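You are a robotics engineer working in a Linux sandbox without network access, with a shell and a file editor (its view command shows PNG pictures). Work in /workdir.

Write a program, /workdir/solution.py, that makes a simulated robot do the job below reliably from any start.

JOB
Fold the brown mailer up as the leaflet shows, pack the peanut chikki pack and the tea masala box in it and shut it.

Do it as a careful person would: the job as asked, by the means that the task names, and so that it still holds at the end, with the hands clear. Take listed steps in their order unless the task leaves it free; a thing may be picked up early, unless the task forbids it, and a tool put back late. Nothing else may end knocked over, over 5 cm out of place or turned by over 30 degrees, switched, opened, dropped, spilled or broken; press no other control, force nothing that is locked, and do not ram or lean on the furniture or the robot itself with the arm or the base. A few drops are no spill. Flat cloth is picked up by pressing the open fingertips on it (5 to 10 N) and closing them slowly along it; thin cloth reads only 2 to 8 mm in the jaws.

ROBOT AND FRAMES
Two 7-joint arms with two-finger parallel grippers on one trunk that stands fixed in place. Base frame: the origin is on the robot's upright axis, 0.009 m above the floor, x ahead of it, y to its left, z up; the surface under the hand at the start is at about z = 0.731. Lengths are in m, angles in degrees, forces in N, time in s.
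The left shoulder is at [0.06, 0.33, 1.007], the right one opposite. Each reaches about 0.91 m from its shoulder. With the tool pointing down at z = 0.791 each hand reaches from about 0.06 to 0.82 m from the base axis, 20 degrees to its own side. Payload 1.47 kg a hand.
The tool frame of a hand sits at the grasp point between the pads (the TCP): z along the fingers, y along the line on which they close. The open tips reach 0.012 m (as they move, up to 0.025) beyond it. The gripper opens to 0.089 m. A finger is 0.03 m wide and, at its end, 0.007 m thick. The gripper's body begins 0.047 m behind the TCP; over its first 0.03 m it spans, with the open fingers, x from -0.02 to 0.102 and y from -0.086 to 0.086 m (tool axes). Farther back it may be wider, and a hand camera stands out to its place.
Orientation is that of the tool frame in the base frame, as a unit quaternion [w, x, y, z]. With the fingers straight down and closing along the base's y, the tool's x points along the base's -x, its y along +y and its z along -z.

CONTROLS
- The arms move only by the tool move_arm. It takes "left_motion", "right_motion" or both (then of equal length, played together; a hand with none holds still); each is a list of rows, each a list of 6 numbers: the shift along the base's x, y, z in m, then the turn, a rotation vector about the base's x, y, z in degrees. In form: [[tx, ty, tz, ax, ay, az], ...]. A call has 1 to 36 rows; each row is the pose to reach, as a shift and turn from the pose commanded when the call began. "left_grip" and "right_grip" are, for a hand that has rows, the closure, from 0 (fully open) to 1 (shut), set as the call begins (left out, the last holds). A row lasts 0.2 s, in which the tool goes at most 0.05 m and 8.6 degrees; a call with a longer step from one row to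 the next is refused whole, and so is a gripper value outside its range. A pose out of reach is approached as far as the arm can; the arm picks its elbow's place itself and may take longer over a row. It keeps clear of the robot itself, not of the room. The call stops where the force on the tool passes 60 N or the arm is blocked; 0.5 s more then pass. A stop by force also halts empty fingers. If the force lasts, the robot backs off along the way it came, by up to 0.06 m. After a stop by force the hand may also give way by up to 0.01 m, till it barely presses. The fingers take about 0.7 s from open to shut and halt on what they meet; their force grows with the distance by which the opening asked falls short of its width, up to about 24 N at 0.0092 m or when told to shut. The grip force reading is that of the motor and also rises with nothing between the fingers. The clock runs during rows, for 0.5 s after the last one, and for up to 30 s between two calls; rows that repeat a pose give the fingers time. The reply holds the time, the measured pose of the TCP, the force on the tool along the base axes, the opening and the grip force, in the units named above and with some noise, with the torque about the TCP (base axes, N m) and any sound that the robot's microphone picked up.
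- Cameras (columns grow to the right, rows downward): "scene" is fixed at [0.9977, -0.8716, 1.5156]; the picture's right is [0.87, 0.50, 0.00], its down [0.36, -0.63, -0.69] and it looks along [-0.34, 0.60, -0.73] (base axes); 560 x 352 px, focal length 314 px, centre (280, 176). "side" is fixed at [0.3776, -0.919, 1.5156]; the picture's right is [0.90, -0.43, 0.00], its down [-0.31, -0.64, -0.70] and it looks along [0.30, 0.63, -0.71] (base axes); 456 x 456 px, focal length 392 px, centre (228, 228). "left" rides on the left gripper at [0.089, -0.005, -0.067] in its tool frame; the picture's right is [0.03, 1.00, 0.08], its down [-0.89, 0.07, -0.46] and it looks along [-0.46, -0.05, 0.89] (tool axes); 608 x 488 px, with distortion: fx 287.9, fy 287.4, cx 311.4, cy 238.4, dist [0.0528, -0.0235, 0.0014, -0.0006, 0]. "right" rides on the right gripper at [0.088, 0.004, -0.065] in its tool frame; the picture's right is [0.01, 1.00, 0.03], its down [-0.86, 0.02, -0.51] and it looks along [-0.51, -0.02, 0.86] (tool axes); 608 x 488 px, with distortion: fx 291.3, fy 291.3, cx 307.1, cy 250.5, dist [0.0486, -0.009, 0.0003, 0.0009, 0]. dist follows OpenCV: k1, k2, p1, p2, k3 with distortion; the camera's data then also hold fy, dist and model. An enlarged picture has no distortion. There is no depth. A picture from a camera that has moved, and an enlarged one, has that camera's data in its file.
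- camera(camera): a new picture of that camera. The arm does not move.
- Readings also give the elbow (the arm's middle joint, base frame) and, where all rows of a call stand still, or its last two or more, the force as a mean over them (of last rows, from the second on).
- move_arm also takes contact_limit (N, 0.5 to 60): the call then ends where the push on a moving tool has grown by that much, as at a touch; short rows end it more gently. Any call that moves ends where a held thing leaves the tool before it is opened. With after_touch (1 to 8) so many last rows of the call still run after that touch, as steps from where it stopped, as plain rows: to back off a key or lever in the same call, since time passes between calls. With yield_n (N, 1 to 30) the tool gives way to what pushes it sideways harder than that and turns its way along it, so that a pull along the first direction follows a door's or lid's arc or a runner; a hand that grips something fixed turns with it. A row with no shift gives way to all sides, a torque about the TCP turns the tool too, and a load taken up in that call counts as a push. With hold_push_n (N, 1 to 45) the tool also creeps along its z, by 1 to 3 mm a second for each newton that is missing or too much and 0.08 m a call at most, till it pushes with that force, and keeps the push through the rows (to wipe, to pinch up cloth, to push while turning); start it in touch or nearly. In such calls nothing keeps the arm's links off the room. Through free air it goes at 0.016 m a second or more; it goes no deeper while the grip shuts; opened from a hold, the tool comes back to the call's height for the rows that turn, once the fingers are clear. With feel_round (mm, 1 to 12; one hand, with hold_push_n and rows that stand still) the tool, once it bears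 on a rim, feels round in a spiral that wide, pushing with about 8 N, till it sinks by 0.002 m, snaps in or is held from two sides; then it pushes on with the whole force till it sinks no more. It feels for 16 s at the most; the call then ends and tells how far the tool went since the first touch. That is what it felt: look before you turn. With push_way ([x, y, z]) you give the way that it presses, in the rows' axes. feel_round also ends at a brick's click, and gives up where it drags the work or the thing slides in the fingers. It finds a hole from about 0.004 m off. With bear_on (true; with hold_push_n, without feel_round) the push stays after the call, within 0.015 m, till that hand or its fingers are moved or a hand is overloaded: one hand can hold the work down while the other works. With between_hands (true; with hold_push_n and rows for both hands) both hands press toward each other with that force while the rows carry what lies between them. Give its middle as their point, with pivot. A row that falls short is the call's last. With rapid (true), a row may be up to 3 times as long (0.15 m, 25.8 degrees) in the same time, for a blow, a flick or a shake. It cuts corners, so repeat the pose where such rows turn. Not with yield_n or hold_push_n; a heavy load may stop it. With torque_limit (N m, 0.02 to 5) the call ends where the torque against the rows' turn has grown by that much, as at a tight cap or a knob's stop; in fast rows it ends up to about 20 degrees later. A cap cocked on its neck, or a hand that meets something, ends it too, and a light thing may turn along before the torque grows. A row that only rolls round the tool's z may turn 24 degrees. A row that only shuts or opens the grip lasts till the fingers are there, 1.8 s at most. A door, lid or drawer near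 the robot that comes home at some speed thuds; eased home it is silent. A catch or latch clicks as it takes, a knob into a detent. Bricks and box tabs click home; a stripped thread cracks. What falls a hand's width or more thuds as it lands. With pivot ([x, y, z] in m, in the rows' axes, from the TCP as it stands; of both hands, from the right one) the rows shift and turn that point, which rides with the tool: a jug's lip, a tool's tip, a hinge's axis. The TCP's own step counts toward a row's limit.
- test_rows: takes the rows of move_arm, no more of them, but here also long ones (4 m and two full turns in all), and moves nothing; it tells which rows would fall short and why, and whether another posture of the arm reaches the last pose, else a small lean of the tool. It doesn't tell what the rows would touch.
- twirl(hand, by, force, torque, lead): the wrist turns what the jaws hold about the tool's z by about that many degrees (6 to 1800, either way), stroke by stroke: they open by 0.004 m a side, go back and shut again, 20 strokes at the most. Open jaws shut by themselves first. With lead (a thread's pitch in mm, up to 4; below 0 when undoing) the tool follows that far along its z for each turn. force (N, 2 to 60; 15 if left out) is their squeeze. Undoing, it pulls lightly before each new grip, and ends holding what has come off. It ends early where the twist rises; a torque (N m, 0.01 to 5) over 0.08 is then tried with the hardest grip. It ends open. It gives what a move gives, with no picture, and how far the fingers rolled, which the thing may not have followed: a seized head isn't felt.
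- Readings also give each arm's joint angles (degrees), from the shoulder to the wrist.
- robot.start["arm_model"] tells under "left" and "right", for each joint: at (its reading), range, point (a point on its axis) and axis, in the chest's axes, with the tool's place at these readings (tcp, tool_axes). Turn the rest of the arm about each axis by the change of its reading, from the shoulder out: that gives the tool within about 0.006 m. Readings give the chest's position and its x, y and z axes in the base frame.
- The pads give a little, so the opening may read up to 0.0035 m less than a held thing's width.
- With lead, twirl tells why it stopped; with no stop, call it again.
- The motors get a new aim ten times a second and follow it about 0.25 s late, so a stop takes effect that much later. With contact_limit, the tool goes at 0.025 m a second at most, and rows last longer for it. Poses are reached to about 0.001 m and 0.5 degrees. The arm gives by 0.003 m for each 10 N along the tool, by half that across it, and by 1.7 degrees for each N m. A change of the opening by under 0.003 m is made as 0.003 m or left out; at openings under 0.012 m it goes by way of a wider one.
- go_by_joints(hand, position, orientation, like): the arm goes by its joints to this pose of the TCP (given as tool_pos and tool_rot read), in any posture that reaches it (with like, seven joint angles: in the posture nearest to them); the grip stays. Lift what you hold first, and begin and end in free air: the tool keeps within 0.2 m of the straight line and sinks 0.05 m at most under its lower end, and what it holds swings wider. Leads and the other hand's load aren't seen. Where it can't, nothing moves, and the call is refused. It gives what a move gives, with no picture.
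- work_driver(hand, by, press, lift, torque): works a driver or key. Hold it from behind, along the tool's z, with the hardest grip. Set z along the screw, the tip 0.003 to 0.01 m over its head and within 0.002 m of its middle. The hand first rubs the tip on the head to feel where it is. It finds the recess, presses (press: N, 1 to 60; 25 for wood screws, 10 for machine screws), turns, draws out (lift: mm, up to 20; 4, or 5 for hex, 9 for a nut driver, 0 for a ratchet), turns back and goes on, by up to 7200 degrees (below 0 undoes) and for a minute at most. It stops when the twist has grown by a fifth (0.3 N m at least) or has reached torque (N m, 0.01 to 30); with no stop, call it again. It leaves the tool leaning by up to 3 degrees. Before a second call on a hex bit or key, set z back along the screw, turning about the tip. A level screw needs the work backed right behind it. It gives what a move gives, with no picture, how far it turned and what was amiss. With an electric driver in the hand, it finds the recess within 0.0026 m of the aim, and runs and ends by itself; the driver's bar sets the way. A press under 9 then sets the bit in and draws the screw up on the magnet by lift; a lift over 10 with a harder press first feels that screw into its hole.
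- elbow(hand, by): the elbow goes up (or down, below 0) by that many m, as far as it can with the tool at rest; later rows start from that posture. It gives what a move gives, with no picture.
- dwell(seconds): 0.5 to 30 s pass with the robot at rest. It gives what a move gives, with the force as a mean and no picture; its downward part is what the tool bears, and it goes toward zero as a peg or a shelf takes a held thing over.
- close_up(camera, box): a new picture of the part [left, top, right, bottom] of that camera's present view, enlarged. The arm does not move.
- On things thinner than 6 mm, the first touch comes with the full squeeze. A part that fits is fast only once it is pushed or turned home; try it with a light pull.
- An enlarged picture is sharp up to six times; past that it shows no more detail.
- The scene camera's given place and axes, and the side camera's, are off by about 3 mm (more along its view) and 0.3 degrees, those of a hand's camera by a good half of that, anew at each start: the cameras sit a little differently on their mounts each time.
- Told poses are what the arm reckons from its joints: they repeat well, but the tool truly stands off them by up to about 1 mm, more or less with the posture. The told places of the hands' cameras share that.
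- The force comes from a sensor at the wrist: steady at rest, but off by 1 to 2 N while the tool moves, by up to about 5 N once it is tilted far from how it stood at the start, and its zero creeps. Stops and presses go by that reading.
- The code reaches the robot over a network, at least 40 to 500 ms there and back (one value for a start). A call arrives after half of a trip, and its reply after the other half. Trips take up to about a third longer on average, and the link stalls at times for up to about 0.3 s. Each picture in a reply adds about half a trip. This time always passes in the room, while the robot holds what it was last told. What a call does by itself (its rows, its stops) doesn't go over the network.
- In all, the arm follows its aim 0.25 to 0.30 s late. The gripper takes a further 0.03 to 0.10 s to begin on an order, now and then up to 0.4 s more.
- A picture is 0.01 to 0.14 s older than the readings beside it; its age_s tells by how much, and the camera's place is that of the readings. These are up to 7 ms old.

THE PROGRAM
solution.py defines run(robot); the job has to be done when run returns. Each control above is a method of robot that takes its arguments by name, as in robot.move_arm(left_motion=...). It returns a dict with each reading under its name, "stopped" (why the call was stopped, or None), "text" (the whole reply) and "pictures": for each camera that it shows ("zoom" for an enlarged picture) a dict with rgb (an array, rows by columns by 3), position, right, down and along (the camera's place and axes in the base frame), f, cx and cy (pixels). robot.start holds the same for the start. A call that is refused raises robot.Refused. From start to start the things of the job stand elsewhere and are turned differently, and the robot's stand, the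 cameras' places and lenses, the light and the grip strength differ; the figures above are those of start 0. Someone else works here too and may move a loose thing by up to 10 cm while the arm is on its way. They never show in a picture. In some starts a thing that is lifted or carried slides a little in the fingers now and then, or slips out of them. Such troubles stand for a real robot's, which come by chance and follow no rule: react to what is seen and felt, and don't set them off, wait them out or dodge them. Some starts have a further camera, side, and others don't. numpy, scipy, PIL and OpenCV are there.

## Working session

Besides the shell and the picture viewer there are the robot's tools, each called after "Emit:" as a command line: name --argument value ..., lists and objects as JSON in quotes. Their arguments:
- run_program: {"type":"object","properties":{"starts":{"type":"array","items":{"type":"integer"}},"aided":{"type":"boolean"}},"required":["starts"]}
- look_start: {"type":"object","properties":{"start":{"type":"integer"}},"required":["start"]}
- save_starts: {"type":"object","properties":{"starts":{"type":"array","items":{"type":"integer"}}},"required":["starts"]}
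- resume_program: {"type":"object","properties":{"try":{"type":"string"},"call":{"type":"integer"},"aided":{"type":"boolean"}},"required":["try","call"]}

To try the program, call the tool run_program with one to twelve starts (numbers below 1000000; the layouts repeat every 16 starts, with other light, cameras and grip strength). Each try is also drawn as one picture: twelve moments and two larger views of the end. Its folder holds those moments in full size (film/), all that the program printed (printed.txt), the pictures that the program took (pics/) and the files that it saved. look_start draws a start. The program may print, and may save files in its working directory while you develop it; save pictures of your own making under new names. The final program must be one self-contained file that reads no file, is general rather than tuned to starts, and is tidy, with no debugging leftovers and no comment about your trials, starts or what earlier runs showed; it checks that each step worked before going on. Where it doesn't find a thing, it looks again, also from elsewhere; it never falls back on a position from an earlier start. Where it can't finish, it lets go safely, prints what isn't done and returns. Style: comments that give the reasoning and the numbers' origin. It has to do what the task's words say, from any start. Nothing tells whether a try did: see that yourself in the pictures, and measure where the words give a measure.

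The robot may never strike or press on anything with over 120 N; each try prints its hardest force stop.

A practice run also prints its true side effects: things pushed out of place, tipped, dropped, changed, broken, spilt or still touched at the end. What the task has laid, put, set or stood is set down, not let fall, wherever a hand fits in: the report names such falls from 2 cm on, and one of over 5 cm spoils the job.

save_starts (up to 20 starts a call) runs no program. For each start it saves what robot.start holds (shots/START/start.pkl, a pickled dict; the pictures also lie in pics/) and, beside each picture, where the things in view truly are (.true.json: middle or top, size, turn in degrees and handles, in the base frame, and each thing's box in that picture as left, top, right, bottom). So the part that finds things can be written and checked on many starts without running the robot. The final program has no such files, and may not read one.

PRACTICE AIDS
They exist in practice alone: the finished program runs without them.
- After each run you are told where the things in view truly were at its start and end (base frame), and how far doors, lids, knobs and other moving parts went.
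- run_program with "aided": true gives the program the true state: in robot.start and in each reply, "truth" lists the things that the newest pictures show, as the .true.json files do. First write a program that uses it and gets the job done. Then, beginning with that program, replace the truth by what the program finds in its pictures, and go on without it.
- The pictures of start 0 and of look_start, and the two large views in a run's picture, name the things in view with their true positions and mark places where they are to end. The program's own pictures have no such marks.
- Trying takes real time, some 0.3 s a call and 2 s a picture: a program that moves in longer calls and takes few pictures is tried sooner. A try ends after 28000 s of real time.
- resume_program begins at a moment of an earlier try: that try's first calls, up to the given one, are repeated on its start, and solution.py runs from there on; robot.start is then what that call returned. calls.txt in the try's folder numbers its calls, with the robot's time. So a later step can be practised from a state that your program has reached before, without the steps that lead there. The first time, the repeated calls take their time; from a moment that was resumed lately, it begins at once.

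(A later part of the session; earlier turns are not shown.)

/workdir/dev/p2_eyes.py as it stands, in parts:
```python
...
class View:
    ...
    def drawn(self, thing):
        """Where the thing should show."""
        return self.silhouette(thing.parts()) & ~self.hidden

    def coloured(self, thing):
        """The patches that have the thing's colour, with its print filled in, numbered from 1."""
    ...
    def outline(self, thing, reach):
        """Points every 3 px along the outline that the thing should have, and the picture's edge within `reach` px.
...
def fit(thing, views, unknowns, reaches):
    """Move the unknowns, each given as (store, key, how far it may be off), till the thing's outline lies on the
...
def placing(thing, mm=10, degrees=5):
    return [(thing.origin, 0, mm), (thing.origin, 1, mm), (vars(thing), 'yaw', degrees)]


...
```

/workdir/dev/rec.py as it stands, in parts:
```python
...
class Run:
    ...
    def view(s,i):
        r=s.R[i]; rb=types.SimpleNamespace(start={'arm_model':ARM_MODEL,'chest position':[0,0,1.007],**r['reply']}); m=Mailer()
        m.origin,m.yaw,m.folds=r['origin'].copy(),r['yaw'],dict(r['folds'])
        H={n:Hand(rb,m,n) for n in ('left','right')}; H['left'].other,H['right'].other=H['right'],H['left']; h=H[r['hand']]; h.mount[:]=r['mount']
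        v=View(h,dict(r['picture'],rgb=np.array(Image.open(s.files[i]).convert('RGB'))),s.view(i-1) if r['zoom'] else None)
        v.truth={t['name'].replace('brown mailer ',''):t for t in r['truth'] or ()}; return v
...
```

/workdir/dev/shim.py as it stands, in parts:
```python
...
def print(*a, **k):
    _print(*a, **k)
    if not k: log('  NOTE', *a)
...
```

```bash
cd /workdir && cat dev/rec.py && cat dev/mk.sh && cat dev/shim.py && ls runs | tail -12
```

```text
"rebuild the Views of a recorded run offline"
import sys,pickle,glob,types,os; sys.path.insert(0,'/workdir/dev')
from tools import *
src=''.join(open('/workdir/dev/'+f).read() for f in ('p1_core.py','p2_eyes.py','p3_job.py','armmodel.py')); exec(src)
np.set_printoptions(precision=1,suppress=True,linewidth=200)
class Run:
    def __init__(s,name):
        s.d=glob.glob('/workdir/runs/%s'%name)[0]; s.R=pickle.load(open(s.d+'/rec.pkl','rb'))
        s.fs=[f for f in sorted(glob.glob(s.d+'/pics/*.png')) if not os.path.basename(f).startswith('000')]
        js=[json.load(open(f[:-3]+'json')) for f in s.fs]; s.files=[]; k=0
        for r in s.R:
            while not (np.allclose(js[k]['position'],r['picture']['position'],atol=2e-4) and abs(js[k]['f']-r['picture']['f'])<.2): k+=1
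            s.files.append(s.fs[k]); k+=1
    def view(s,i):
        r=s.R[i]; rb=types.SimpleNamespace(start={'arm_model':ARM_MODEL,'chest position':[0,0,1.007],**r['reply']}); m=Mailer()
        m.origin,m.yaw,m.folds=r['origin'].copy(),r['yaw'],dict(r['folds'])
        H={n:Hand(rb,m,n) for n in ('left','right')}; H['left'].other,H['right'].other=H['right'],H['left']; h=H[r['hand']]; h.mount[:]=r['mount']
        v=View(h,dict(r['picture'],rgb=np.array(Image.open(s.files[i]).convert('RGB'))),s.view(i-1) if r['zoom'] else None)
        v.truth={t['name'].replace('brown mailer ',''):t for t in r['truth'] or ()}; return v
    def by(s,name): return [i for i,r in enumerate(s.R) if not r['zoom'] and r['by'][1]==name]
cd /workdir; cat dev/p1_core.py $(ls dev/p2_eyes.py 2>/dev/null) dev/p3_job.py dev/shim.py dev/armmodel.py ${1:-dev/exp.py} > solution.py; python3 -m py_compile solution.py


# ================================================================ dev shim
np.set_printoptions(precision=1, suppress=True, linewidth=200)
LOG = open('log.txt', 'w')
def log(*a): print(*a, file=LOG, flush=True)
def short(n): return ''.join(w[0] for w in n.split())
import sys
class Spy:
    def __init__(s, robot):
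        s.r = robot; s.Refused = robot.Refused; s.hands = {}; s.verbose = vars(robot).get("verbose", 1); s.start = dict(robot.start)
        if 'left_tool_pos' not in s.start: s.start.update(robot.dwell(seconds=.5))
        s.start.setdefault('arm_model', ARM_MODEL); s.start.setdefault('chest position', [0, 0, 1.007])
    def __getattr__(s, n): return getattr(s.r, n)
    def move_arm(s, **k):
        r = s.r.move_arm(**k)
        if r['stopped'] and 'as was asked' not in r['text'] and 'stopped touch' not in r['text']: log('  NOTE #%d' % s.r._n, repr(r['stopped'])[:60], [l[:110] for l in r['text'].split('\n') if 'stopped' in l or 'left the' in l])
        return r
def _wrap(name):
    f = getattr(Hand, name)
    def g(self, *a, **k):
        r = f(self, *a, **k); fr = sys._getframe(1); names = []
        while fr and len(names) < 3: names.append(fr.f_code.co_name); fr = fr.f_back
        txt = [l[:260] for l in self.reply['text'].split('\n') if l and not l.startswith(('time_s', 'left_', 'right_', 'chest', 'left joints', 'right joints', 'stops so far'))]
        hits = ''; gap = np.linalg.norm(self.limb()[:, None] - self.other.limb(), axis=2).min()
        if gap < 112: txt.append('NOTE gap %.0f' % gap)
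        if name == 'swing_to' and (self.dbg[0] < 12 or self.robot.verbose > 1): txt.append('poor reach %.0f %s' % (self.dbg[0], np.round(self.dbg[1])))
        if getattr(self.robot.r, 'local', 0) is True:
            hits = ' '.join('%s-%s:%.0f' % (*kk, v) for kk, v in self.robot.r.hits.items() if v > .2 and (kk[0][0] == self.name[0].upper() or kk[0][2:] not in ('finger', 'pad'))); self.robot.r.hits = {}
        if self.robot.verbose > 1 or txt or (self.robot.verbose and 'bear' not in names and 'let_up' not in names and (hits or names[0] not in ('enter', 'leave'))):
            log('#%d' % self.robot.r._n, name if name != 'go' else '', '<'.join(n for n in names[:2] if n not in ('g', 'shift')), self.name[0], self.position, 'F', self.force, 'o%.1f' % self.opening, txt or '', hits)
        return r
    setattr(Hand, name, g)
_wrap('go'); _wrap('swing_to')
_posture = Hand.posture
def _p(self, *a): self.dbg = _posture(self, *a); return self.dbg
Hand.posture = _p
_bear = Hand.bear
def _b(self, force, within):
    r = _bear(self, force, within)
    if sys._getframe(1).f_code.co_name in ('press_home', 'holding_ears', 'slide') or not r: log('#%d' % self.robot.r._n, 'BEAR', sys._getframe(1).f_code.co_name, self.name[0], self.position, force, 'F', self.force, r, 'o%.1f' % self.opening, vars(self.robot.r).get('tab', {}).get(self.name, ''))
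    return r
Hand.bear = _b
_print = print
def print(*a, **k):
    _print(*a, **k)
    if not k: log('  NOTE', *a)
CAMS = {}; DIGITS = 0
def zoom(hand, P, half=110, camera='scene'):
    if getattr(hand.robot.r, 'local', 0) is True: return
    try:
        if camera not in CAMS: CAMS.update(hand.robot.camera(camera=camera)['pictures'])
    except hand.robot.Refused: return
    cam = CAMS[camera]; d = hand.to_base((np.array(P, float), np.eye(3)))[0] / 1000 - cam['position']; w = d @ cam['along']
    c = np.array([cam['cx'] + cam['f'] * (d @ cam['right']) / w, cam['cy'] + cam['f'] * (d @ cam['down']) / w]); H, Wd = cam['rgb'].shape[:2]
    r = half / 1000 * cam['f'] / w; rx = r * Wd / H
    hand.robot.close_up(camera=camera, box=[max(0, int(c[0] - rx)), max(0, int(c[1] - r)), min(Wd, int(c[0] + rx)), min(H, int(c[1] + r))])
def true_state(robot, mailer, cams=('scene',), tag='', take=True, th=(), quiet=False):
    th = dict(th)
    for c in cams:
        rep = robot.camera(camera=c); CAMS.update(rep['pictures'])
        for t in rep['truth']: th[t['name'].replace('brown mailer ', '')] = t
    folds = dict(mailer.folds); folds.update({n: t['now'] for n, t in th.items() if n in folds})
    a, b = [], []
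    for n, t in th.items():
        chain = []; p = PANELS[n][0] if n in folds else 'base'
        while p != 'base': chain.append(p); p = PANELS[p][0]
        if n in folds and ('wall' in n or n in ('lid', 'tuck flap')) and all(c in th for c in chain):
            sh, R = panel_place(n, folds); a.append(sh + R @ (*PANELS[n][1], 0)); b.append(np.array(t['pivot']) * 1000)
    origin, yaw = mailer.origin, mailer.yaw
    if 'brown mailer' in th: t = th['brown mailer']; a.append((0, 0, 1.5)); b.append(np.r_[t['centre'][:2], t['foot_top_z'][0] + .0015] * 1000)
    if len(a) > 1 and np.ptp(np.array(a)[:, :2], axis=0).max() > 50:
        a, b = np.array(a, float), np.array(b); za = a[:, :2] @ [1, 1j]; zb = b[:, :2] @ [1, 1j]
        q = ((zb - zb.mean()) * np.conj(za - za.mean())).sum(); q /= abs(q); o = zb.mean() - q * za.mean()
        origin, yaw = np.array([o.real, o.imag, mailer.origin[2] or (b - a)[:, 2].mean()]), np.degrees(np.angle(q))
    if not quiet: log('  TRUTH', tag, '#%d' % robot.r._n, ' '.join('%s=%.*f' % (short(n), DIGITS, t['now']) for n, t in sorted(th.items()) if n in folds and abs(t['now']) > 1.5 and not (DIGITS and 'ear' in n)), '|', origin, '%.1f' % yaw)
    if take: mailer.origin, mailer.yaw, mailer.folds = origin, yaw, folds
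    return th
import pickle, copy, time
REC = []; LOCAL = False; TRUE = Mailer(); TRUE.origin[2] = 0; THINGS = {}; OVERRIDE = True
_view = View.__init__
def _vi(self, hand, picture, grey=None):
    _view(self, hand, picture, grey)
    keep = lambda h: {k: v for k, v in h.reply.items() if k.startswith(h.name)}
    REC.append(dict(n=hand.robot.r._n, hand=hand.name, picture={k: v for k, v in picture.items() if k != 'rgb'}, zoom=grey is not None, reply={**keep(hand), **keep(hand.other)}, mount=hand.mount.copy(),
                    origin=hand.mailer.origin.copy(), yaw=hand.mailer.yaw, folds=dict(hand.mailer.folds), by=[f.function for f in __import__('inspect').stack(0)[1:6]], truth=hand.robot.last.get('truth')))
    pickle.dump(REC, open('rec.pkl', 'wb'))
View.__init__ = _vi
def _keep(name):
    def f(s, **k): s.last = getattr(s.r, name)(**k); return s.last
    setattr(Spy, name, f)
_keep('camera'); _keep('close_up')
def _seen(f):
    def g(hand, *a):
        h = hand[0] if f.__name__ == 'survey' else hand; m = h.mailer; err = None; n0 = len(REC)
        if not LOCAL:
            try: f(hand, *a)
            except Failed as e: err = e
        th = {t['name'].replace('brown mailer ', ''): t for x in REC[n0:] for t in x['truth'] or ()} if not LOCAL else {t['name'].replace('brown mailer ', ''): t for t in h.robot.truth()}
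        if f.__name__ == 'see_pack':
            p = a[0]; t = th.get(p.name)
            if LOCAL: p.origin, p.yaw, p.size = np.array((*np.array(t['centre'][:2]) * 1000, m.origin[2])), t['yaw'], np.array(t['size']) * 1000; look(hand_beside(h, p.origin), p.origin, -120, 25)
            if not err: log('  PACK', p.name[0], '#%d' % h.robot.r._n, m.axes.T @ (p.origin - m.origin), '%.0f' % ((p.yaw - m.yaw) % 180), p.size, *(['err', p.origin[:2] - np.array(t['centre'][:2]) * 1000, '%.1f' % ((p.yaw - t['yaw'] + 90) % 180 - 90), p.size - np.array(t['size']) * 1000] if t else []))
        else:
            if th: TRUE.folds = dict(m.folds); true_state(h.robot, TRUE, (), th=th, quiet=True)
            if LOCAL:
                m.origin[:], m.yaw = TRUE.origin, TRUE.yaw; m.folds.update({n: x if abs(x) > 1 else 0. for n, x in TRUE.folds.items()})
                look(h, m.origin + 20 * U, 115, 160)
            d = m.axes.T @ (m.origin - TRUE.origin); bad = {n: m.folds[n] - x for n, x in TRUE.folds.items() if abs(m.folds[n] - x) > 2.5} if th else {}
            log('  SEEN', '#%d' % h.robot.r._n, ' '.join('%s=%.0f%s' % (short(n), x, '(%+.0f)' % bad[n] if n in bad else '') for n, x in sorted(m.folds.items()) if abs(x) > 1.5 or n in bad), '|', m.origin, '%.1f' % m.yaw,
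                *(['err', d, '%.1f' % (m.yaw - TRUE.yaw)] if th and not LOCAL else []), err or '', *([hand[0].mount, hand[1].mount] if f.__name__ == 'survey' else []))
        if err: raise err
    return g
survey, see_mailer, see_pack = map(_seen, (survey, see_mailer, see_pack))
_run = run
def run(robot):
    global LOCAL, View
    LOCAL = getattr(robot, 'local', 0) is True and not getattr(robot, 'eyes', 0)
    if LOCAL: View = lambda *a: None
    _run(Spy(robot))
065_start130
065_start143
065_start149
065_start155
066_start155
067_start155
068_start160
068_start161
068_start163
068_start164
068_start166
068_start167
```

```bash
cd /workdir && cat dev/p1_core.py
```

```text
"""Fold the brown mailer, pack the peanut chikki pack and the tea masala box in it, and shut it.

The order is the leaflet's: back and front wall, their ears, the side walls rolled in over the ears till their
tabs click into the base, and after the packing the lid's flap, its wings and the lid. One hand holds the mailer
while the other one folds. The card keeps only about 0.6 of a bend beyond its first 20 degrees, so each crease is
bent well past its goal. A hand camera measures the result of each step, and what has not worked is done again.

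Lengths are in mm, angles in degrees, forces in N. Strokes are written in the mailer's frame: its origin is on the
table under the middle of the base, u points toward the lid, v to the left and w up.
"""
import re
from contextlib import contextmanager, suppress
from itertools import product

import cv2
import numpy as np
from scipy.ndimage import map_coordinates
from scipy.optimize import least_squares
from scipy.spatial.transform import Rotation

U, V, W = np.eye(3)


class Failed(Exception):
    """A step did not work."""


def sin(degrees):
    return np.sin(np.radians(degrees))


def cos(degrees):
    return np.cos(np.radians(degrees))


def heading(degrees):
    return np.array([cos(degrees), sin(degrees), 0.0])


def turn(axis, degrees):
    return cv2.Rodrigues(np.asarray(axis, float) * np.radians(degrees))[0]


def turn_between(start, end):
    """Rotation vector, in degrees, that takes one orientation to another."""
    return Rotation.from_matrix(end @ start.T).as_rotvec(degrees=True)


def between(*keys, every=8.0):
    """The keys (numbers or tuples) with more filled in, so that no number changes by more than `every`."""
    keys = np.array(keys, float)
    filled = [keys[0]]
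    for a, b in zip(keys, keys[1:]):
        filled += list(np.linspace(a, b, int(np.ceil(np.abs(b - a).max() / every)) + 1)[1:])
    return filled


def grid(*values):
    """All points with the given values of x, y and z; two of each give the corners of a box."""
    return np.stack(np.meshgrid(*values), -1).reshape(-1, 3).astype(float)


# ---------------------------------------------------------------- the things

# Colours are told by weighted sums of log red, green and blue, taken against the grey table, which cancels light
# and colour cast. In warmth, card is about 0.7. In green, the tea box is 0.25 to 0.6 and card -0.2. Orange also
# weighs brightness, as card in deep shade is as warm as the chikki pack: card stays under 1.0, the pack over 1.2.
WARM, GREEN, ORANGE = np.array([(2.0, -1.0, -1.0), (-1.0, 1.0, 0.0), (2.4, -1.0, -1.0)])

MIDDLE = (570.0, 0.0, 735.0)  # where both arms work best, at the table's nominal height; the search begins there
PACK = (86.0, 44.0, 19.0)  # rough size of either pack, till it is measured
CARD = 3.0  # thickness
RIDGE, WALL = 66.3, 10.0  # height and thickness of a finished side wall


def rectangle(u0, u1, v0, v1):
    return [(u0, v0), (u1, v0), (u1, v1), (u0, v1)]


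def blank_panels():
    """The die-cut of this mailer, as measured on the flat blank; the survey checks it against the pictures.
    Gives name: (parent, a point of the crease, the crease's axis, outline)."""
    flap = [(221, -77), (260, -77), (272, -71), (278, -58), (278, 58), (272, 71), (260, 77), (221, 77)]
    ear = [(57, 90), (114.5, 90), (113, 115), (99.5, 139.5), (61, 139.5), (57, 135.5)]
    wing = [(119.5, 81), (215, 81), (197, 136), (163, 136), (144, 123), (128, 106), (121, 92)]
    panels = {
        'base': (None, None, None, rectangle(-54, 54, -93, 93)),
        'front wall': ('base', (-54, 0), V, rectangle(-117, -54, -90, 90)),
        'back wall': ('base', (54, 0), -V, rectangle(54, 117, -90, 90)),
        'lid': ('back wall', (117, 0), -V, rectangle(117, 221, -81, 81)),
        'tuck flap': ('lid', (221, 0), -V, flap),
    }
    for side, s in (('left ', 1), ('right ', -1)):
        for name, parent, line, outline in (
                ('front ear', 'front wall', 90, [(-u, v) for u, v in ear]),
                ('back ear', 'back wall', 90, ear),
                ('outer wall', 'base', 93, rectangle(-55.5, 55.5, 93, 156)),
                ('wall top', side + 'outer wall', 156, rectangle(-51.5, 51.5, 156, 163.3)),
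                ('inner wall', side + 'wall top', 163.3, [(-51, 163.3), (51, 163.3), (48, 223.5), (-48, 223.5)]),
                ('lid wing', 'lid', 81, wing)):
            panels[side + name] = (parent, (0, s * line), s * U, [(u, s * v) for u, v in outline])
    return panels


PANELS = blank_panels()


def panel_place(name, folds):
    """(shift, rotation) that take a panel's flat (u, v, 0) to its mid-plane with the creases at `folds`."""
    parent, point, axis, _ = PANELS[name]
    if parent is None:
        return W * CARD / 2, np.eye(3)
    shift, rotation = panel_place(parent, folds)
    folded = rotation @ turn(axis, folds.get(name, 0.0))
    return shift + (rotation - folded) @ (*point, 0.0), folded


class Pack:
    """What is known of a pack: the middle of its underside (None till it is seen), its heading and its size."""

    def __init__(self, name, tint, thresholds):
        self.name, self.tint, self.thresholds, self.threshold = name, tint, thresholds, thresholds[0]
        self.origin, self.yaw, self.size = None, 0.0, np.array(PACK)

    def parts(self):
        """Its corners, in the robot's frame."""
        return [self.origin + grid((-0.5, 0.5), (-0.5, 0.5), (0, 1)) * self.size @ turn(W, self.yaw).T]


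class Mailer:
    """What is known of the mailer: its frame in the robot's, and the angle of each crease."""

    tint, threshold = WARM, 0.33

    def __init__(self):
        self.origin, self.yaw, self.squared = np.array(MIDDLE), 0.0, False
        self.folds = {name: 0.0 for name in PANELS if name != 'base'}

    @property
    def axes(self):
        return turn(W, self.yaw)

    def parts(self):
        """The corners of each panel, in the robot's frame."""
        parts = []
        for name, (*_, outline) in PANELS.items():
            shift, rotation = panel_place(name, self.folds)
            corners = np.array([(u, v, w) for u, v in outline for w in (-CARD / 2, CARD / 2)])
            parts.append(self.origin + (shift + corners @ rotation.T) @ self.axes.T)
        return parts

    def raised(self, name):
        """Whether the panel has left the table."""
        return name != 'base' and (self.folds[name] != 0 or self.raised(PANELS[name][0]))


# ---------------------------------------------------------------- poses: (position of the TCP, rotation matrix)

def tool(camera, front=0.0, out=0.0):
    """Fingers down with the hand's camera toward the heading `camera`; then the hand leans to the front and out."""
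    return turn(U, -out) @ turn(V, -front) @ turn(W, camera) @ np.diag([1.0, -1.0, -1.0])


def upright(rotation):
    """The orientation without its lean."""
    return Rotation.align_vectors([-W], [rotation[:, 2]])[0].as_matrix() @ rotation


def tip_z(opening):
    """How far the tips reach past the TCP: they swing on 55 mm links, from 12 mm when open to 25 mm when shut."""
    return np.sqrt(55.0 ** 2 - (opening / 2 - 9.0) ** 2) - 30.0


def put(point, rotation, local):
    """The pose that brings the tool's point `local` to `point`."""
    return np.asarray(point, float) - rotation @ local, rotation


def moved(pose, by):
    return pose[0] + np.asarray(by, float), pose[1]


def tips_at(point, rotation, opening=0.0):
    """The pose with `point` midway between the fingertips."""
    return put(point, rotation, (0.0, 0.0, tip_z(opening)))


def tip_on(point, rotation, opening=0.0, fingers=(-1, 1), normal=W):
    """The pose in which those fingers (by the sign of their tool y) just touch a face at `point`.
    A tip is 30 mm wide with cut corners, and 6 mm thick with a 13 mm rib that begins 9 mm up."""
    corners = np.array([(s * x, finger * (opening / 2 + y), tip_z(opening) - up)
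                        for x, y, up in ((12, 0, 0), (12, 6, 0), (15, 0, 3), (15, 6, 3), (5, 13, 9))
                        for s in (-1, 1) for finger in fingers])
    middle = np.array([0.0, np.mean(fingers) * (opening / 2 + 3), tip_z(opening)])
    standoff = ((middle - corners) @ rotation.T @ normal).max()
    return put(point + standoff * normal, rotation, middle)


def behind(panel, spot, folds, rotation, opening=0.0, fingers=(-1, 1)):
    """The pose with the tips on a panel's outer face, at the place `spot` of the flat blank."""
    shift, axes = panel_place(panel, folds)
    return tip_on(shift + axes @ (*spot, -CARD / 2), rotation, opening, fingers, -axes[:, 2])


def pinching(panel, spot, folds, flat):
    """The pose with the shut tips on a panel at `spot`. On the flat blank the tool would stand at `flat`."""
    shift, axes = panel_place(panel, folds)
    return tips_at(shift + axes @ (*spot, 0.0), axes @ flat)


def in_rows(poses, step):
    """The way from the first pose through the others, cut into rows that the robot takes (under 8.6 degrees)."""
    rows = []
    for (start, start_rotation), (end, end_rotation) in zip(poses, poses[1:]):
        twist = turn_between(start_rotation, end_rotation)
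        count = int(np.ceil(max(np.linalg.norm(end - start) / step, np.linalg.norm(twist) / 8.2, 1.0)))
        rows += [(start + (end - start) * part, turn(twist, part) @ start_rotation)
                 for part in np.arange(1, count + 1) / count]
    return rows


# ---------------------------------------------------------------- the arms

WIDEST = 88.9
STANDBY = np.array([-130.0, 260.0, 230.0])  # in front of and beside the mailer, as high as its open lid


class Arm:
    """The kinematics of one arm, from the robot's own model of it."""

    def __init__(self, model, chest):
        self.at = np.array(model['at'])
        self.low, self.high = np.array(model['range']).T
        self.points = np.array(model['point']) * 1000 + chest
        self.axes = np.array(model['axis']) / np.linalg.norm(model['axis'], axis=1)[:, None]
        self.tcp = np.array(model['tcp']) * 1000 + chest
        self.tool = Rotation.from_matrix(np.array(model['tool_axes']).T).as_matrix()
        self.shoulder = self.points[1]

    def forward(self, joints):
        """The TCP's position and orientation, their Jacobians, and points along the arm from elbow to hand."""
        shift, rotation, points, axes = np.zeros(3), np.eye(3), [], []
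        for point, axis, angle in zip(self.points, self.axes, joints - self.at):
            points.append(shift + rotation @ point)
            axes.append(rotation @ axis)
            rotation = rotation @ turn(axis, angle)
            shift = points[-1] - rotation @ point
        tcp = shift + rotation @ self.tcp
        rotation = rotation @ self.tool
        limb = np.vstack([np.linspace(points[3], points[5], 6), tcp - np.outer((220, 160, 100), rotation[:, 2])])
        return tcp, rotation, np.cross(axes, tcp - points).T, np.transpose(axes), limb

    def solve(self, pose, joints):
        """The joints nearest to those given that reach a pose, and by how many mm they miss it."""
        lever = 300.0  # mm that weigh as much as a radian: the length of hand and wrist
        for _ in range(40):
            position, rotation, linear, angular, _ = self.forward(joints)
            error = np.r_[(pose[0] - position) / lever, np.radians(turn_between(rotation, pose[1]))]
            if np.linalg.norm(error) * lever < 0.3:
                break
            jacobian = np.vstack([linear / lever, angular])
            step = jacobian.T @ np.linalg.solve(jacobian @ jacobian.T + 1e-3 * np.eye(6), error)
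            joints = np.clip(joints + np.degrees(step) * min(1, 0.3 / np.abs(step).max()), self.low, self.high)
        return joints, np.linalg.norm(error) * lever


class Hand:
    """One hand, driven in the mailer's frame. The right one sees that frame mirrored, so each stroke
    is written once, for the left hand and the left half of the blank."""

    def __init__(self, robot, mailer, name):
        self.robot, self.mailer, self.name, self.other = robot, mailer, name, None
        self.side = 1 if name == 'left' else -1
        self.mirror = np.diag([1.0, self.side, 1.0])
        self.arm = Arm(robot.start['arm_model'][name], np.array(robot.start['chest position']) * 1000)
        self.reply = robot.start
        self.target = self.measured()  # the commanded pose, in the robot's frame
        self.zero = np.zeros(3)  # the force sensor's reading in free air
        self.mount = np.zeros(6)  # how far the camera sits off its told place and axes
        self.load = None  # the force with which it leans on the work
        self.busy = self.carrying = False
        self.clicks = 0

    def own(self, panel):
        """The name of a left-hand panel on this hand's side."""
        return panel.replace('left', self.name)

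    def reading(self, what):
        return np.array(self.reply[f'{self.name}_{what}'], float)

    def measured(self):
        return self.reading('tool_pos') * 1000, Rotation.from_quat(np.roll(self.reading('tool_rot'), -1)).as_matrix()

    @property
    def axes(self):
        return self.mailer.axes @ self.mirror

    def local(self, point):
        return (point - self.mailer.origin) @ self.axes

    def to_base(self, pose):
        return self.mailer.origin + self.axes @ pose[0], self.axes @ pose[1] @ self.mirror

    @property
    def aim(self):
        return self.local(self.target[0]), self.axes.T @ self.target[1] @ self.mirror

    @property
    def position(self):
        return self.local(self.measured()[0])

    @property
    def opening(self):
        return float(self.reading('opening')) * 1000

    @property
    def force(self):
        return self.axes.T @ (self.reading('ft_force') - self.zero)

    def limb(self):
        return self.arm.forward(self.reading('joint angles'))[4]

    def parts(self):
        """Boxes round the fingers and knuckles (the first four), palm, camera and forearm, in the robot's frame."""
        (position, rotation), half, tip = self.measured(), self.opening / 2, tip_z(self.opening)
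        boxes = [grid((-x, x), (s * (half - 2), s * y), z) for s in (-1, 1)
                 for x, y, z in ((17, half + 14, (tip - 50, tip + 2)), (10, half / 2 + 66, (-90, tip - 40)))]
        boxes += [grid((-58, 35), (-53, 53), (-170, -45)), grid((30, 115), (-20, 20), (-125, -55))]
        link = grid((-50, 50), (-50, 50), (-50, 50))
        return [position + box @ rotation.T for box in boxes] + [point + link for point in self.limb()[:7]]

    def go(self, *poses, grip=None, step=40.0, settle=0, touch=None):
        """Move through the poses, `step` mm a row at most, with the jaws going to `grip` mm.
        `settle` rows at the end stand still, which gives the jaws time and a mean force.
        With `touch` the move ends where it meets that force, and tells whether it did; other stops are failures."""
        rows = in_rows([self.target, *map(self.to_base, poses)], step)
        rows += rows[-1:] * settle
        options = {'contact_limit': touch} if touch else {}
        if grip is not None:
            options[self.name + '_grip'] = float(np.clip(1 - grip / WIDEST, 0, 1))
        while rows:
            done, (start, start_rotation) = min(len(rows), 36), self.target
            options[self.name + '_motion'] = [
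                np.r_[(position - start) / 1000, turn_between(start_rotation, rotation)].tolist()
                for position, rotation in rows[:done]]
            self.reply = self.robot.move_arm(**options)
            text, stopped = self.reply['text'], self.reply['stopped']
            self.clicks += text.count('click')
            self.target = self.measured() if stopped or 'out of reach' in text else rows[done - 1]
            if stopped:
                self.other.bear_again(self.reply)
                if 'left the tool' not in text:
                    if touch:
                        return True
                    raise Failed(f'the {self.name} hand was stopped')
                if self.carrying:
                    self.carrying = False
                    raise Failed('the pack slipped out of the fingers')
                # Card that has touched both fingers counts as held, so sliding off it ends a call too: go on.
                row = re.search(r'stopped in row (\d+)', text)
                done = (int(row[1]) if row else done) - 1
            rows = rows[done:]
        return False

    def shift(self, by, **options):
        return self.go(moved(self.aim, by), **options)

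    def pinch(self, pose, **options):
        """Shut the jaws on the card."""
        self.go(pose, grip=0, settle=3, **options)
        if not 0.3 * CARD < self.opening < 2.5 * CARD:
            raise Failed(f'the {self.name} hand missed the card')

    def give(self):
        """mm that the tips give way per newton: from the joint servos' stiffness (N m/rad) and the wrist's own."""
        _, rotation, linear, *_ = self.arm.forward(self.reading('joint angles'))
        servos = linear @ np.diag(1e-3 / np.array([1330, 1330, 880, 880, 880, 700, 700])) @ linear.T
        return self.axes.T @ (servos + rotation @ np.diag([0.17, 0.17, 0.33]) @ rotation.T) @ self.axes

    def bear(self, force, within):
        """Lean on what lies ahead till it pushes back with `force`. False if nothing does within so many mm.
        The arm is the spring, so its aim goes as deep as it gives, and not quite along the force."""
        size, start, self.load = np.linalg.norm(force), self.position, None
        for _ in range(12):
            missing = force - self.force
            if abs(missing @ force) / size < 0.8 + 0.1 * size:
                self.load = force
                return True
            too_far = np.linalg.norm(self.position - start) > within
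            if too_far or self.shift(-0.9 * self.give() @ missing, step=4, settle=2, touch=size + 10):
                break
        return False

    def bear_again(self, reply):
        """A stop of the other hand takes this one's push off as well."""
        if self.load is not None:
            self.reply = reply
            self.target = moved(self.measured(), -self.axes @ self.give() @ self.force)
            self.bear(self.load, within=10)

    def let_up(self):
        """Take the load off the way it was put on, so that nothing is dragged."""
        self.load = None
        self.shift(self.give() @ self.force, step=5)

    def room(self, joints, rows, staying):
        """Degrees left to the nearest joint stop while the arm follows the rows; below 0 if it cannot.
        A joint that has to race (50 degrees a row), as near a straight wrist, counts like a stop, and so does
        nearing the other arm (links 100 mm thick). A hand that is `staying` keeps its arm on its own side."""
        least, other = 25.0, self.other.limb()
        for pose in rows:
            before = joints
            joints, miss = self.arm.solve(self.to_base(pose), before)
            limb = self.arm.forward(joints)[4]
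            gap = np.linalg.norm(limb[:, None] - other, axis=2).min() - 100
            if staying:
                gap = min(gap, self.side * limb[0, 1] - 100, self.local(limb[5])[1] - 20)
            least = min(least, *(joints - self.arm.low), *(self.arm.high - joints), 50 - np.abs(joints - before).max(),
                        gap / 2, -miss if miss > 1 else least)
            if least < -30:
                break
        return least

    def posture(self, poses, staying=False):
        """(room, joints) of the posture at the first pose from which the others are best followed.
        The wrist cannot roll right round, so both ways round and several elbow swings are tried, small ones first."""
        first, rows = self.to_base(poses[0]), in_rows([poses[0], *poses], 50)
        reach = first[0] - self.arm.shoulder
        inward = -self.side * np.degrees(np.arctan2(reach[1], reach[0]))
        postures = []
        for swing in (0, 35, -35, 70, -70):
            for roll in (-110, 0, 110):
                joints, miss = self.arm.solve(first, np.array([inward - swing, 0, swing, 110, 0, 80, roll]))
                if miss < 1:
                    room = self.room(joints, rows, staying)
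                    postures.append((room - 0.1 * abs(swing), room, joints.tolist()))
            if postures and max(postures)[0] > 15:
                break
        if not postures:
            raise Failed(f"the work is out of the {self.name} hand's reach")
        return max(postures)[1:]

    def reaches(self, poses):
        return self.posture([(STANDBY, upright(poses[0][1])), *poses])[0] >= 0

    def swing_to(self, pose, then=(), staying=False):
        """Go to a pose high over the table by the joints, in a posture that suits the poses to come."""
        position, rotation = self.to_base(pose)
        goal = dict(hand=self.name, position=(position / 1000).tolist(), like=self.posture([pose, *then], staying)[1],
                    orientation=np.roll(Rotation.from_matrix(rotation).as_quat(), 1).tolist())
        try:
            self.reply = self.robot.go_by_joints(**goal)
        except self.robot.Refused:  # too wide a swing: travel first and change posture there
            self.go((pose[0], self.aim[1]))
            self.reply = self.robot.go_by_joints(**goal)
        self.target = position, rotation
        if self.reply['stopped']:
            self.target = self.measured()
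            raise Failed(f'the {self.name} arm was stopped')

    def enter(self, way_in, work=(), grip=0.0, staying=False):
        """From standby along `way_in`, in a posture that also suits the poses of the `work` to come.
        The last leg feels its way; brushing a flap takes under 8 N."""
        self.swing_to((STANDBY, upright(way_in[0][1])), [*way_in, *work], staying)
        self.busy = True
        self.go(*way_in[:-1], grip=grip, settle=2)
        self.zero = self.reading('ft_force')
        if self.go(way_in[-1], settle=2, touch=8):
            raise Failed(f'something is in the way of the {self.name} hand')

    def leave(self, *way_out):
        """Along `way_out` to standby."""
        self.load = None
        self.go(*way_out, (STANDBY, upright((way_out[-1] if way_out else self.aim)[1])))
        self.busy = False

    def back_out(self):
        """Let go from any state: set down what is carried, ease off, open, and draw back along the fingers."""
        if self.carrying:
            self.shift(-120 * W, touch=4)
        if self.load is not None:
            self.let_up()
            self.shift(2 * W)
        self.carrying = False
        self.go(self.aim, grip=self.opening + 10, settle=2)
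        position, rotation = moved(self.aim, -55 * self.aim[1][:, 2])
        self.leave((position, rotation), (np.r_[position[:2], STANDBY[2] + 40], rotation))


def let_go(hand):
    """Get both hands clear; one that holds the mailer goes last."""
    for each in sorted((hand, hand.other), key=lambda each: each.load is not None):
        for _ in range(3):
            if each.busy:
                with suppress(Failed, hand.robot.Refused):
                    each.back_out()
```

```bash
cd /workdir && cat > /tmp/d160.py <<'E'
import sys; sys.path.insert(0,'/workdir/dev')
from rec import *
r=Run('068_start160')
for i,x in enumerate(r.R[:16]): print(i,x['n'],x['hand'],x['zoom'],x['by'][:3],x['origin'],round(x['yaw'],1),os.path.basename(r.files[i]))
zs=[i for i,x in enumerate(r.R) if x['zoom']][:6]
vs=[r.view(i) for i in zs]
m=vs[0].hand.mailer; H={}
for v in vs:
    H.setdefault(v.hand.name,v.hand); v.hand=H[v.hand.name]
hands=list(H.values())
mounts = [(hand.mount, k, slack) for hand in hands for k, slack in enumerate((0.5, 0.5, 0.8, 0.05, 0.05, 0.05))]
fit(m, vs, [*placing(m), (m.origin, 2, 10)], (12, 8)); fit(m, vs, placing(m) + mounts, (8, 5))
print(m.origin,m.yaw,[h.mount.round(2).tolist() for h in hands])
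ims=[]
for i,v in zip(zs,vs):
    e,s,n,ed,off=v.outline(m,3); print(i,len(off),np.mean(np.abs(off)<2).round(2),np.mean(np.isinf(off)).round(2))
    w=v.logs@m.tint; d=v.drawn(m); print('   in',np.percentile(w[d],[5,25,50,75]).round(2).tolist(),'out',np.percentile(w[~d&~v.hidden],[25,50,75,95]).round(2).tolist(),m.threshold)
    im=np.array(Image.open(r.files[i]).convert('RGB'))
    c=(v.coloured(m)>0).astype(np.uint8); cv2.drawContours(im,cv2.findContours(c,cv2.RETR_LIST,cv2.CHAIN_APPROX_NONE)[0],-1,(0,0,255),1)
    for p,o in zip(ed,off): cv2.circle(im,tuple(int(a) for a in p),2,(0,255,0) if abs(o)<2 else (255,0,0),-1)
    ims.append(cv2.resize(im,(500,400)))
Image.fromarray(np.vstack([np.hstack(ims[:3]),np.hstack(ims[3:])])).save('/tmp/d160.png')
E
python3 /tmp/d160.py
```

```text
0 6 left False ['look', 'find_blank', 'survey'] [570.   0. 735.] 0.0 006_left.png
1 8 left False ['look', 'survey', 'g'] [580.  -34.1 729.3] 3.0 009_left.png
2 9 left True ['closer', 'survey', 'g'] [580.  -34.1 729.3] 3.0 010_zoom.png
3 11 left False ['look', 'survey', 'g'] [580.  -34.1 729.3] 3.0 012_left.png
4 12 left True ['closer', 'survey', 'g'] [580.  -34.1 729.3] 3.0 014_zoom.png
5 14 left False ['look', 'survey', 'g'] [580.  -34.1 729.3] 3.0 016_left.png
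6 15 left True ['closer', 'survey', 'g'] [580.  -34.1 729.3] 3.0 017_zoom.png
7 18 right False ['look', 'survey', 'g'] [580.  -34.1 729.3] 3.0 021_right.png
8 19 right True ['closer', 'survey', 'g'] [580.  -34.1 729.3] 3.0 022_zoom.png
9 21 right False ['look', 'survey', 'g'] [580.  -34.1 729.3] 3.0 025_right.png
10 22 right True ['closer', 'survey', 'g'] [580.  -34.1 729.3] 3.0 026_zoom.png
11 24 right False ['look', 'survey', 'g'] [580.  -34.1 729.3] 3.0 028_right.png
12 25 right True ['closer', 'survey', 'g'] [580.  -34.1 729.3] 3.0 029_zoom.png
13 28 left False ['look', 'find_blank', 'survey'] [570.   0. 735.] 0.0 033_left.png
14 30 left False ['look', 'survey', 'g'] [579.9 -34.3 729.6] 3.1 036_left.png
15 31 left True ['closer', 'survey', 'g'] [579.9 -34.3 729.6] 3.1 037_zoom.png
[579.4 -33.8 732.3] 3.2808317046781528 [[-0.06, -0.99, -3.8, -0.05, 0.05, -0.19], [-0.13, -1.06, 0.19, -0.1, 0.1, -0.05]]
2 578 0.63 0.13
   in [0.62, 0.67, 0.69, 0.7] out [0.04, 0.06, 0.13, 0.23] 0.33
4 298 0.81 0.06
   in [0.63, 0.68, 0.69, 0.71] out [0.04, 0.08, 0.1, 0.2] 0.33
6 430 0.96 0.02
   in [0.61, 0.66, 0.68, 0.69] out [0.03, 0.04, 0.07, 0.15] 0.33
8 581 0.93 0.02
   in [0.58, 0.62, 0.64, 0.65] out [-0.01, 0.01, 0.08, 0.11] 0.33
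10 342 0.95 0.01
   in [0.59, 0.64, 0.65, 0.66] out [0.01, 0.02, 0.07, 0.11] 0.33
12 511 0.93 0.05
   in [0.59, 0.64, 0.66, 0.67] out [0.01, 0.02, 0.06, 0.12] 0.33
```

View /tmp/d160.png

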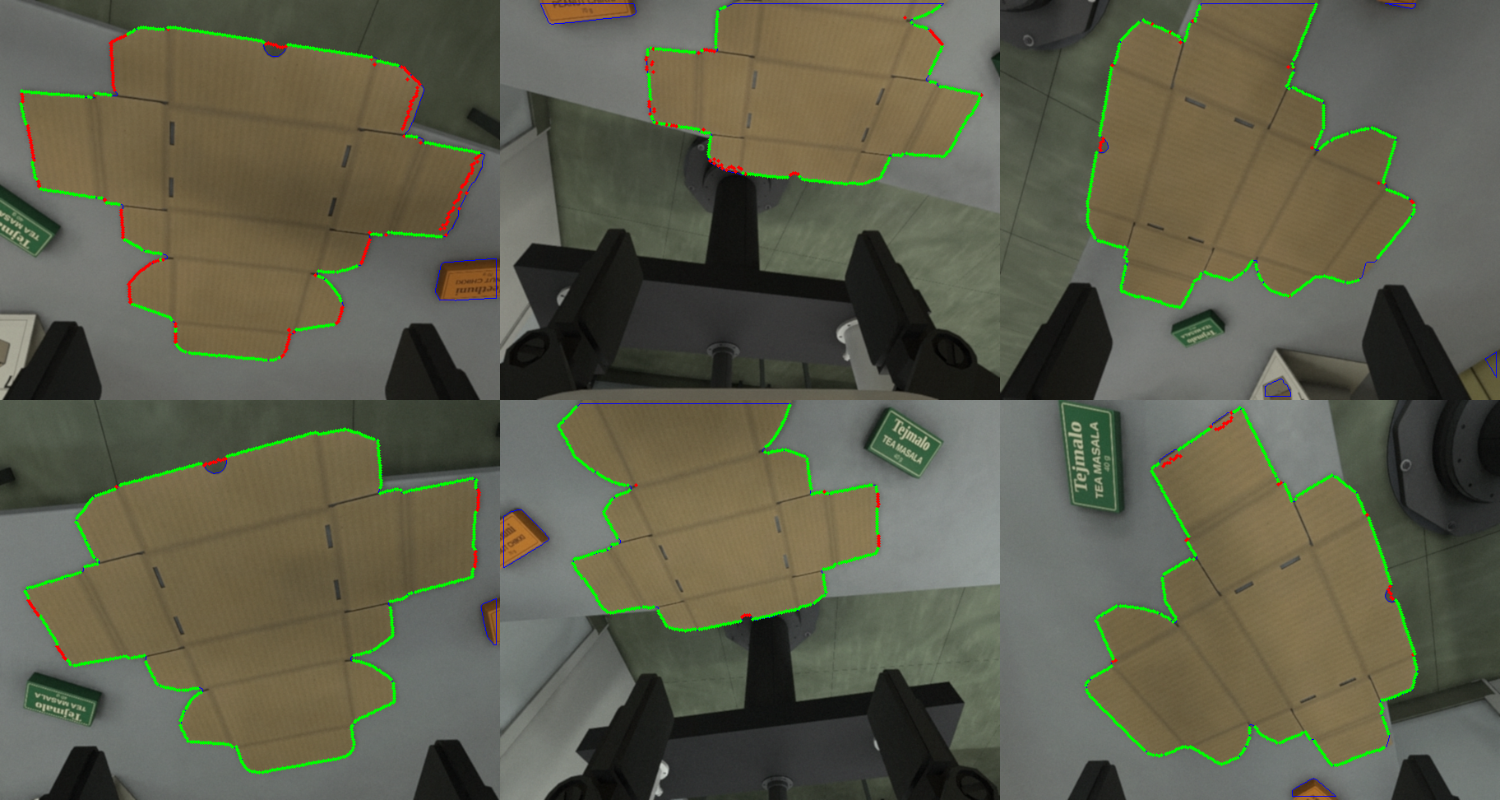

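```bash
cd /workdir && cat > /tmp/d160b.py <<'E'
import sys; sys.path.insert(0,'/workdir/dev')
from rec import *
for name in ('068_start160','068_start161','068_start163'):
    r=Run(name)
    for i,x in enumerate(r.R[:13]):
        p=x['picture']; print(i,x['hand'],x['zoom'],Image.open(r.files[i]).size,{k:v for k,v in p.items() if k not in('position','right','down','along')})
    print()
E
python3 /tmp/d160b.py; grep close_up runs/068_start160/calls.txt | head -8; cat runs/068_start160/pics/010_zoom.json; grep -h "SEEN" runs/068_start16*/log.txt | grep "\] \[.*\] \[" | head
```

```text
0 left False (608, 488) {'f': 341.8, 'cx': 303.9, 'cy': 236.1, 'fy': 341.8, 'dist': array([ 0.1, -0. , -0. , -0. ,  0. ]), 'model': 'radial', 'age_s': 0.028}
1 left False (608, 488) {'f': 341.8, 'cx': 303.9, 'cy': 236.1, 'fy': 341.8, 'dist': array([ 0.1, -0. , -0. , -0. ,  0. ]), 'model': 'radial', 'age_s': 0.044}
2 left True (608, 486) {'f': 493.1, 'cx': 305.3, 'cy': 330.1, 'age_s': 0.017}
3 left False (608, 488) {'f': 341.8, 'cx': 303.9, 'cy': 236.1, 'fy': 341.8, 'dist': array([ 0.1, -0. , -0. , -0. ,  0. ]), 'model': 'radial', 'age_s': 0.039}
4 left True (608, 486) {'f': 351.2, 'cx': 303.2, 'cy': 235.0, 'age_s': 0.036}
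5 left False (608, 488) {'f': 341.8, 'cx': 303.9, 'cy': 236.1, 'fy': 341.8, 'dist': array([ 0.1, -0. , -0. , -0. ,  0. ]), 'model': 'radial', 'age_s': 0.031}
6 left True (608, 486) {'f': 434.2, 'cx': 296.8, 'cy': 290.6, 'age_s': 0.044}
7 right False (608, 488) {'f': 311.1, 'cx': 309.8, 'cy': 250.3, 'fy': 310.8, 'dist': array([ 0., -0.,  0.,  0.,  0.]), 'model': 'radial', 'age_s': 0.024}
8 right True (608, 486) {'f': 498.0, 'cx': 330.3, 'cy': 323.7, 'age_s': 0.018}
9 right False (608, 488) {'f': 311.1, 'cx': 309.8, 'cy': 250.3, 'fy': 310.8, 'dist': array([ 0., -0.,  0.,  0.,  0.]), 'model': 'radial', 'age_s': 0.046}
10 right True (608, 486) {'f': 333.4, 'cx': 332.6, 'cy': 267.3, 'age_s': 0.023}
11 right False (608, 488) {'f': 311.1, 'cx': 309.8, 'cy': 250.3, 'fy': 310.8, 'dist': array([ 0., -0.,  0.,  0.,  0.]), 'model': 'radial', 'age_s': 0.045}
12 right True (608, 486) {'f': 440.8, 'cx': 320.3, 'cy': 352.2, 'age_s': 0.038}

0 left False (608, 488) {'f': 290.6, 'cx': 292.8, 'cy': 236.2, 'fy': 289.6, 'dist': array([ 0.1, -0. , -0. ,  0. ,  0. ]), 'model': 'radial', 'age_s': 0.039}
1 left False (608, 488) {'f': 290.6, 'cx': 292.8, 'cy': 236.2, 'fy': 289.6, 'dist': array([ 0.1, -0. , -0. ,  0. ,  0. ]), 'model': 'radial', 'age_s': 0.05}
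2 left True (608, 486) {'f': 489.6, 'cx': 310.1, 'cy': 286.0, 'age_s': 0.031}
3 left False (608, 488) {'f': 290.6, 'cx': 292.8, 'cy': 236.2, 'fy': 289.6, 'dist': array([ 0.1, -0. , -0. ,  0. ,  0. ]), 'model': 'radial', 'age_s': 0.03}
4 left True (608, 486) {'f': 355.8, 'cx': 239.7, 'cy': 278.0, 'age_s': 0.054}
5 left False (608, 488) {'f': 290.6, 'cx': 292.8, 'cy': 236.2, 'fy': 289.6, 'dist': array([ 0.1, -0. , -0. ,  0. ,  0. ]), 'model': 'radial', 'age_s': 0.034}
6 left True (608, 486) {'f': 474.6, 'cx': 331.7, 'cy': 298.5, 'age_s': 0.048}
7 right False (608, 488) {'f': 270.1, 'cx': 296.1, 'cy': 246.7, 'fy': 270.1, 'dist': array([ 0.1, -0. ,  0. , -0. ,  0. ]), 'model': 'radial', 'age_s': 0.04}
8 right True (608, 486) {'f': 486.8, 'cx': 295.3, 'cy': 274.6, 'age_s': 0.031}
9 right False (608, 488) {'f': 270.1, 'cx': 296.1, 'cy': 246.7, 'fy': 270.1, 'dist': array([ 0.1, -0. ,  0. , -0. ,  0. ]), 'model': 'radial', 'age_s': 0.043}
10 right True (608, 486) {'f': 368.2, 'cx': 376.5, 'cy': 319.1, 'age_s': 0.035}
11 right False (608, 488) {'f': 270.1, 'cx': 296.1, 'cy': 246.7, 'fy': 270.1, 'dist': array([ 0.1, -0. ,  0. , -0. ,  0. ]), 'model': 'radial', 'age_s': 0.031}
12 right True (608, 486) {'f': 450.3, 'cx': 321.2, 'cy': 305.0, 'age_s': 0.032}

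0 left False (608, 488) {'f': 291.9, 'cx': 295.3, 'cy': 236.2, 'fy': 291.8, 'dist': array([ 0.1, -0. , -0. ,  0. ,  0. ]), 'model': 'radial', 'age_s': 0.074}
1 left False (608, 488) {'f': 291.9, 'cx': 295.3, 'cy': 236.2, 'fy': 291.8, 'dist': array([ 0.1, -0. , -0. ,  0. ,  0. ]), 'model': 'radial', 'age_s': 0.098}
2 left True (608, 486) {'f': 486.7, 'cx': 268.1, 'cy': 293.9, 'age_s': 0.089}
3 left False (608, 488) {'f': 291.9, 'cx': 295.3, 'cy': 236.2, 'fy': 291.8, 'dist': array([ 0.1, -0. , -0. ,  0. ,  0. ]), 'model': 'radial', 'age_s': 0.098}
4 left True (608, 486) {'f': 340.4, 'cx': 259.3, 'cy': 264.0, 'age_s': 0.078}
5 left False (608, 488) {'f': 291.9, 'cx': 295.3, 'cy': 236.2, 'fy': 291.8, 'dist': array([ 0.1, -0. , -0. ,  0. ,  0. ]), 'model': 'radial', 'age_s': 0.07}
6 left True (608, 486) {'f': 453.7, 'cx': 248.6, 'cy': 323.7, 'age_s': 0.07}
7 right False (608, 488) {'f': 319.2, 'cx': 299.8, 'cy': 244.2, 'fy': 319.5, 'dist': array([ 0.1, -0. , -0. ,  0. ,  0. ]), 'model': 'radial', 'age_s': 0.089}
8 right True (608, 486) {'f': 486.4, 'cx': 313.6, 'cy': 354.9, 'age_s': 0.079}
9 right False (608, 488) {'f': 319.2, 'cx': 299.8, 'cy': 244.2, 'fy': 319.5, 'dist': array([ 0.1, -0. , -0. ,  0. ,  0. ]), 'model': 'radial', 'age_s': 0.078}
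10 right True (608, 486) {'f': 330.6, 'cx': 301.8, 'cy': 243.0, 'age_s': 0.102}
11 right False (608, 488) {'f': 319.2, 'cx': 299.8, 'cy': 244.2, 'fy': 319.5, 'dist': array([ 0.1, -0. , -0. ,  0. ,  0. ]), 'model': 'radial', 'age_s': 0.093}
12 right True (608, 486) {'f': 439.4, 'cx': 298.1, 'cy': 323.1, 'age_s': 0.084}

8 17.9 s close_up
11 22.6 s close_up
14 26.4 s close_up
18 33.2 s close_up
21 38.0 s close_up
24 41.8 s close_up
30 55.0 s close_up
33 59.8 s close_up
{"position": [0.4242, -0.0661, 1.1301], "right": [-0.1834, 0.983, 0.0008], "down": [0.7968, 0.1482, 0.5859], "along": [0.5758, 0.1081, -0.8104], "f": 493.1, "cx": 305.3, "cy": 330.1, "age_s": 0.017}
```

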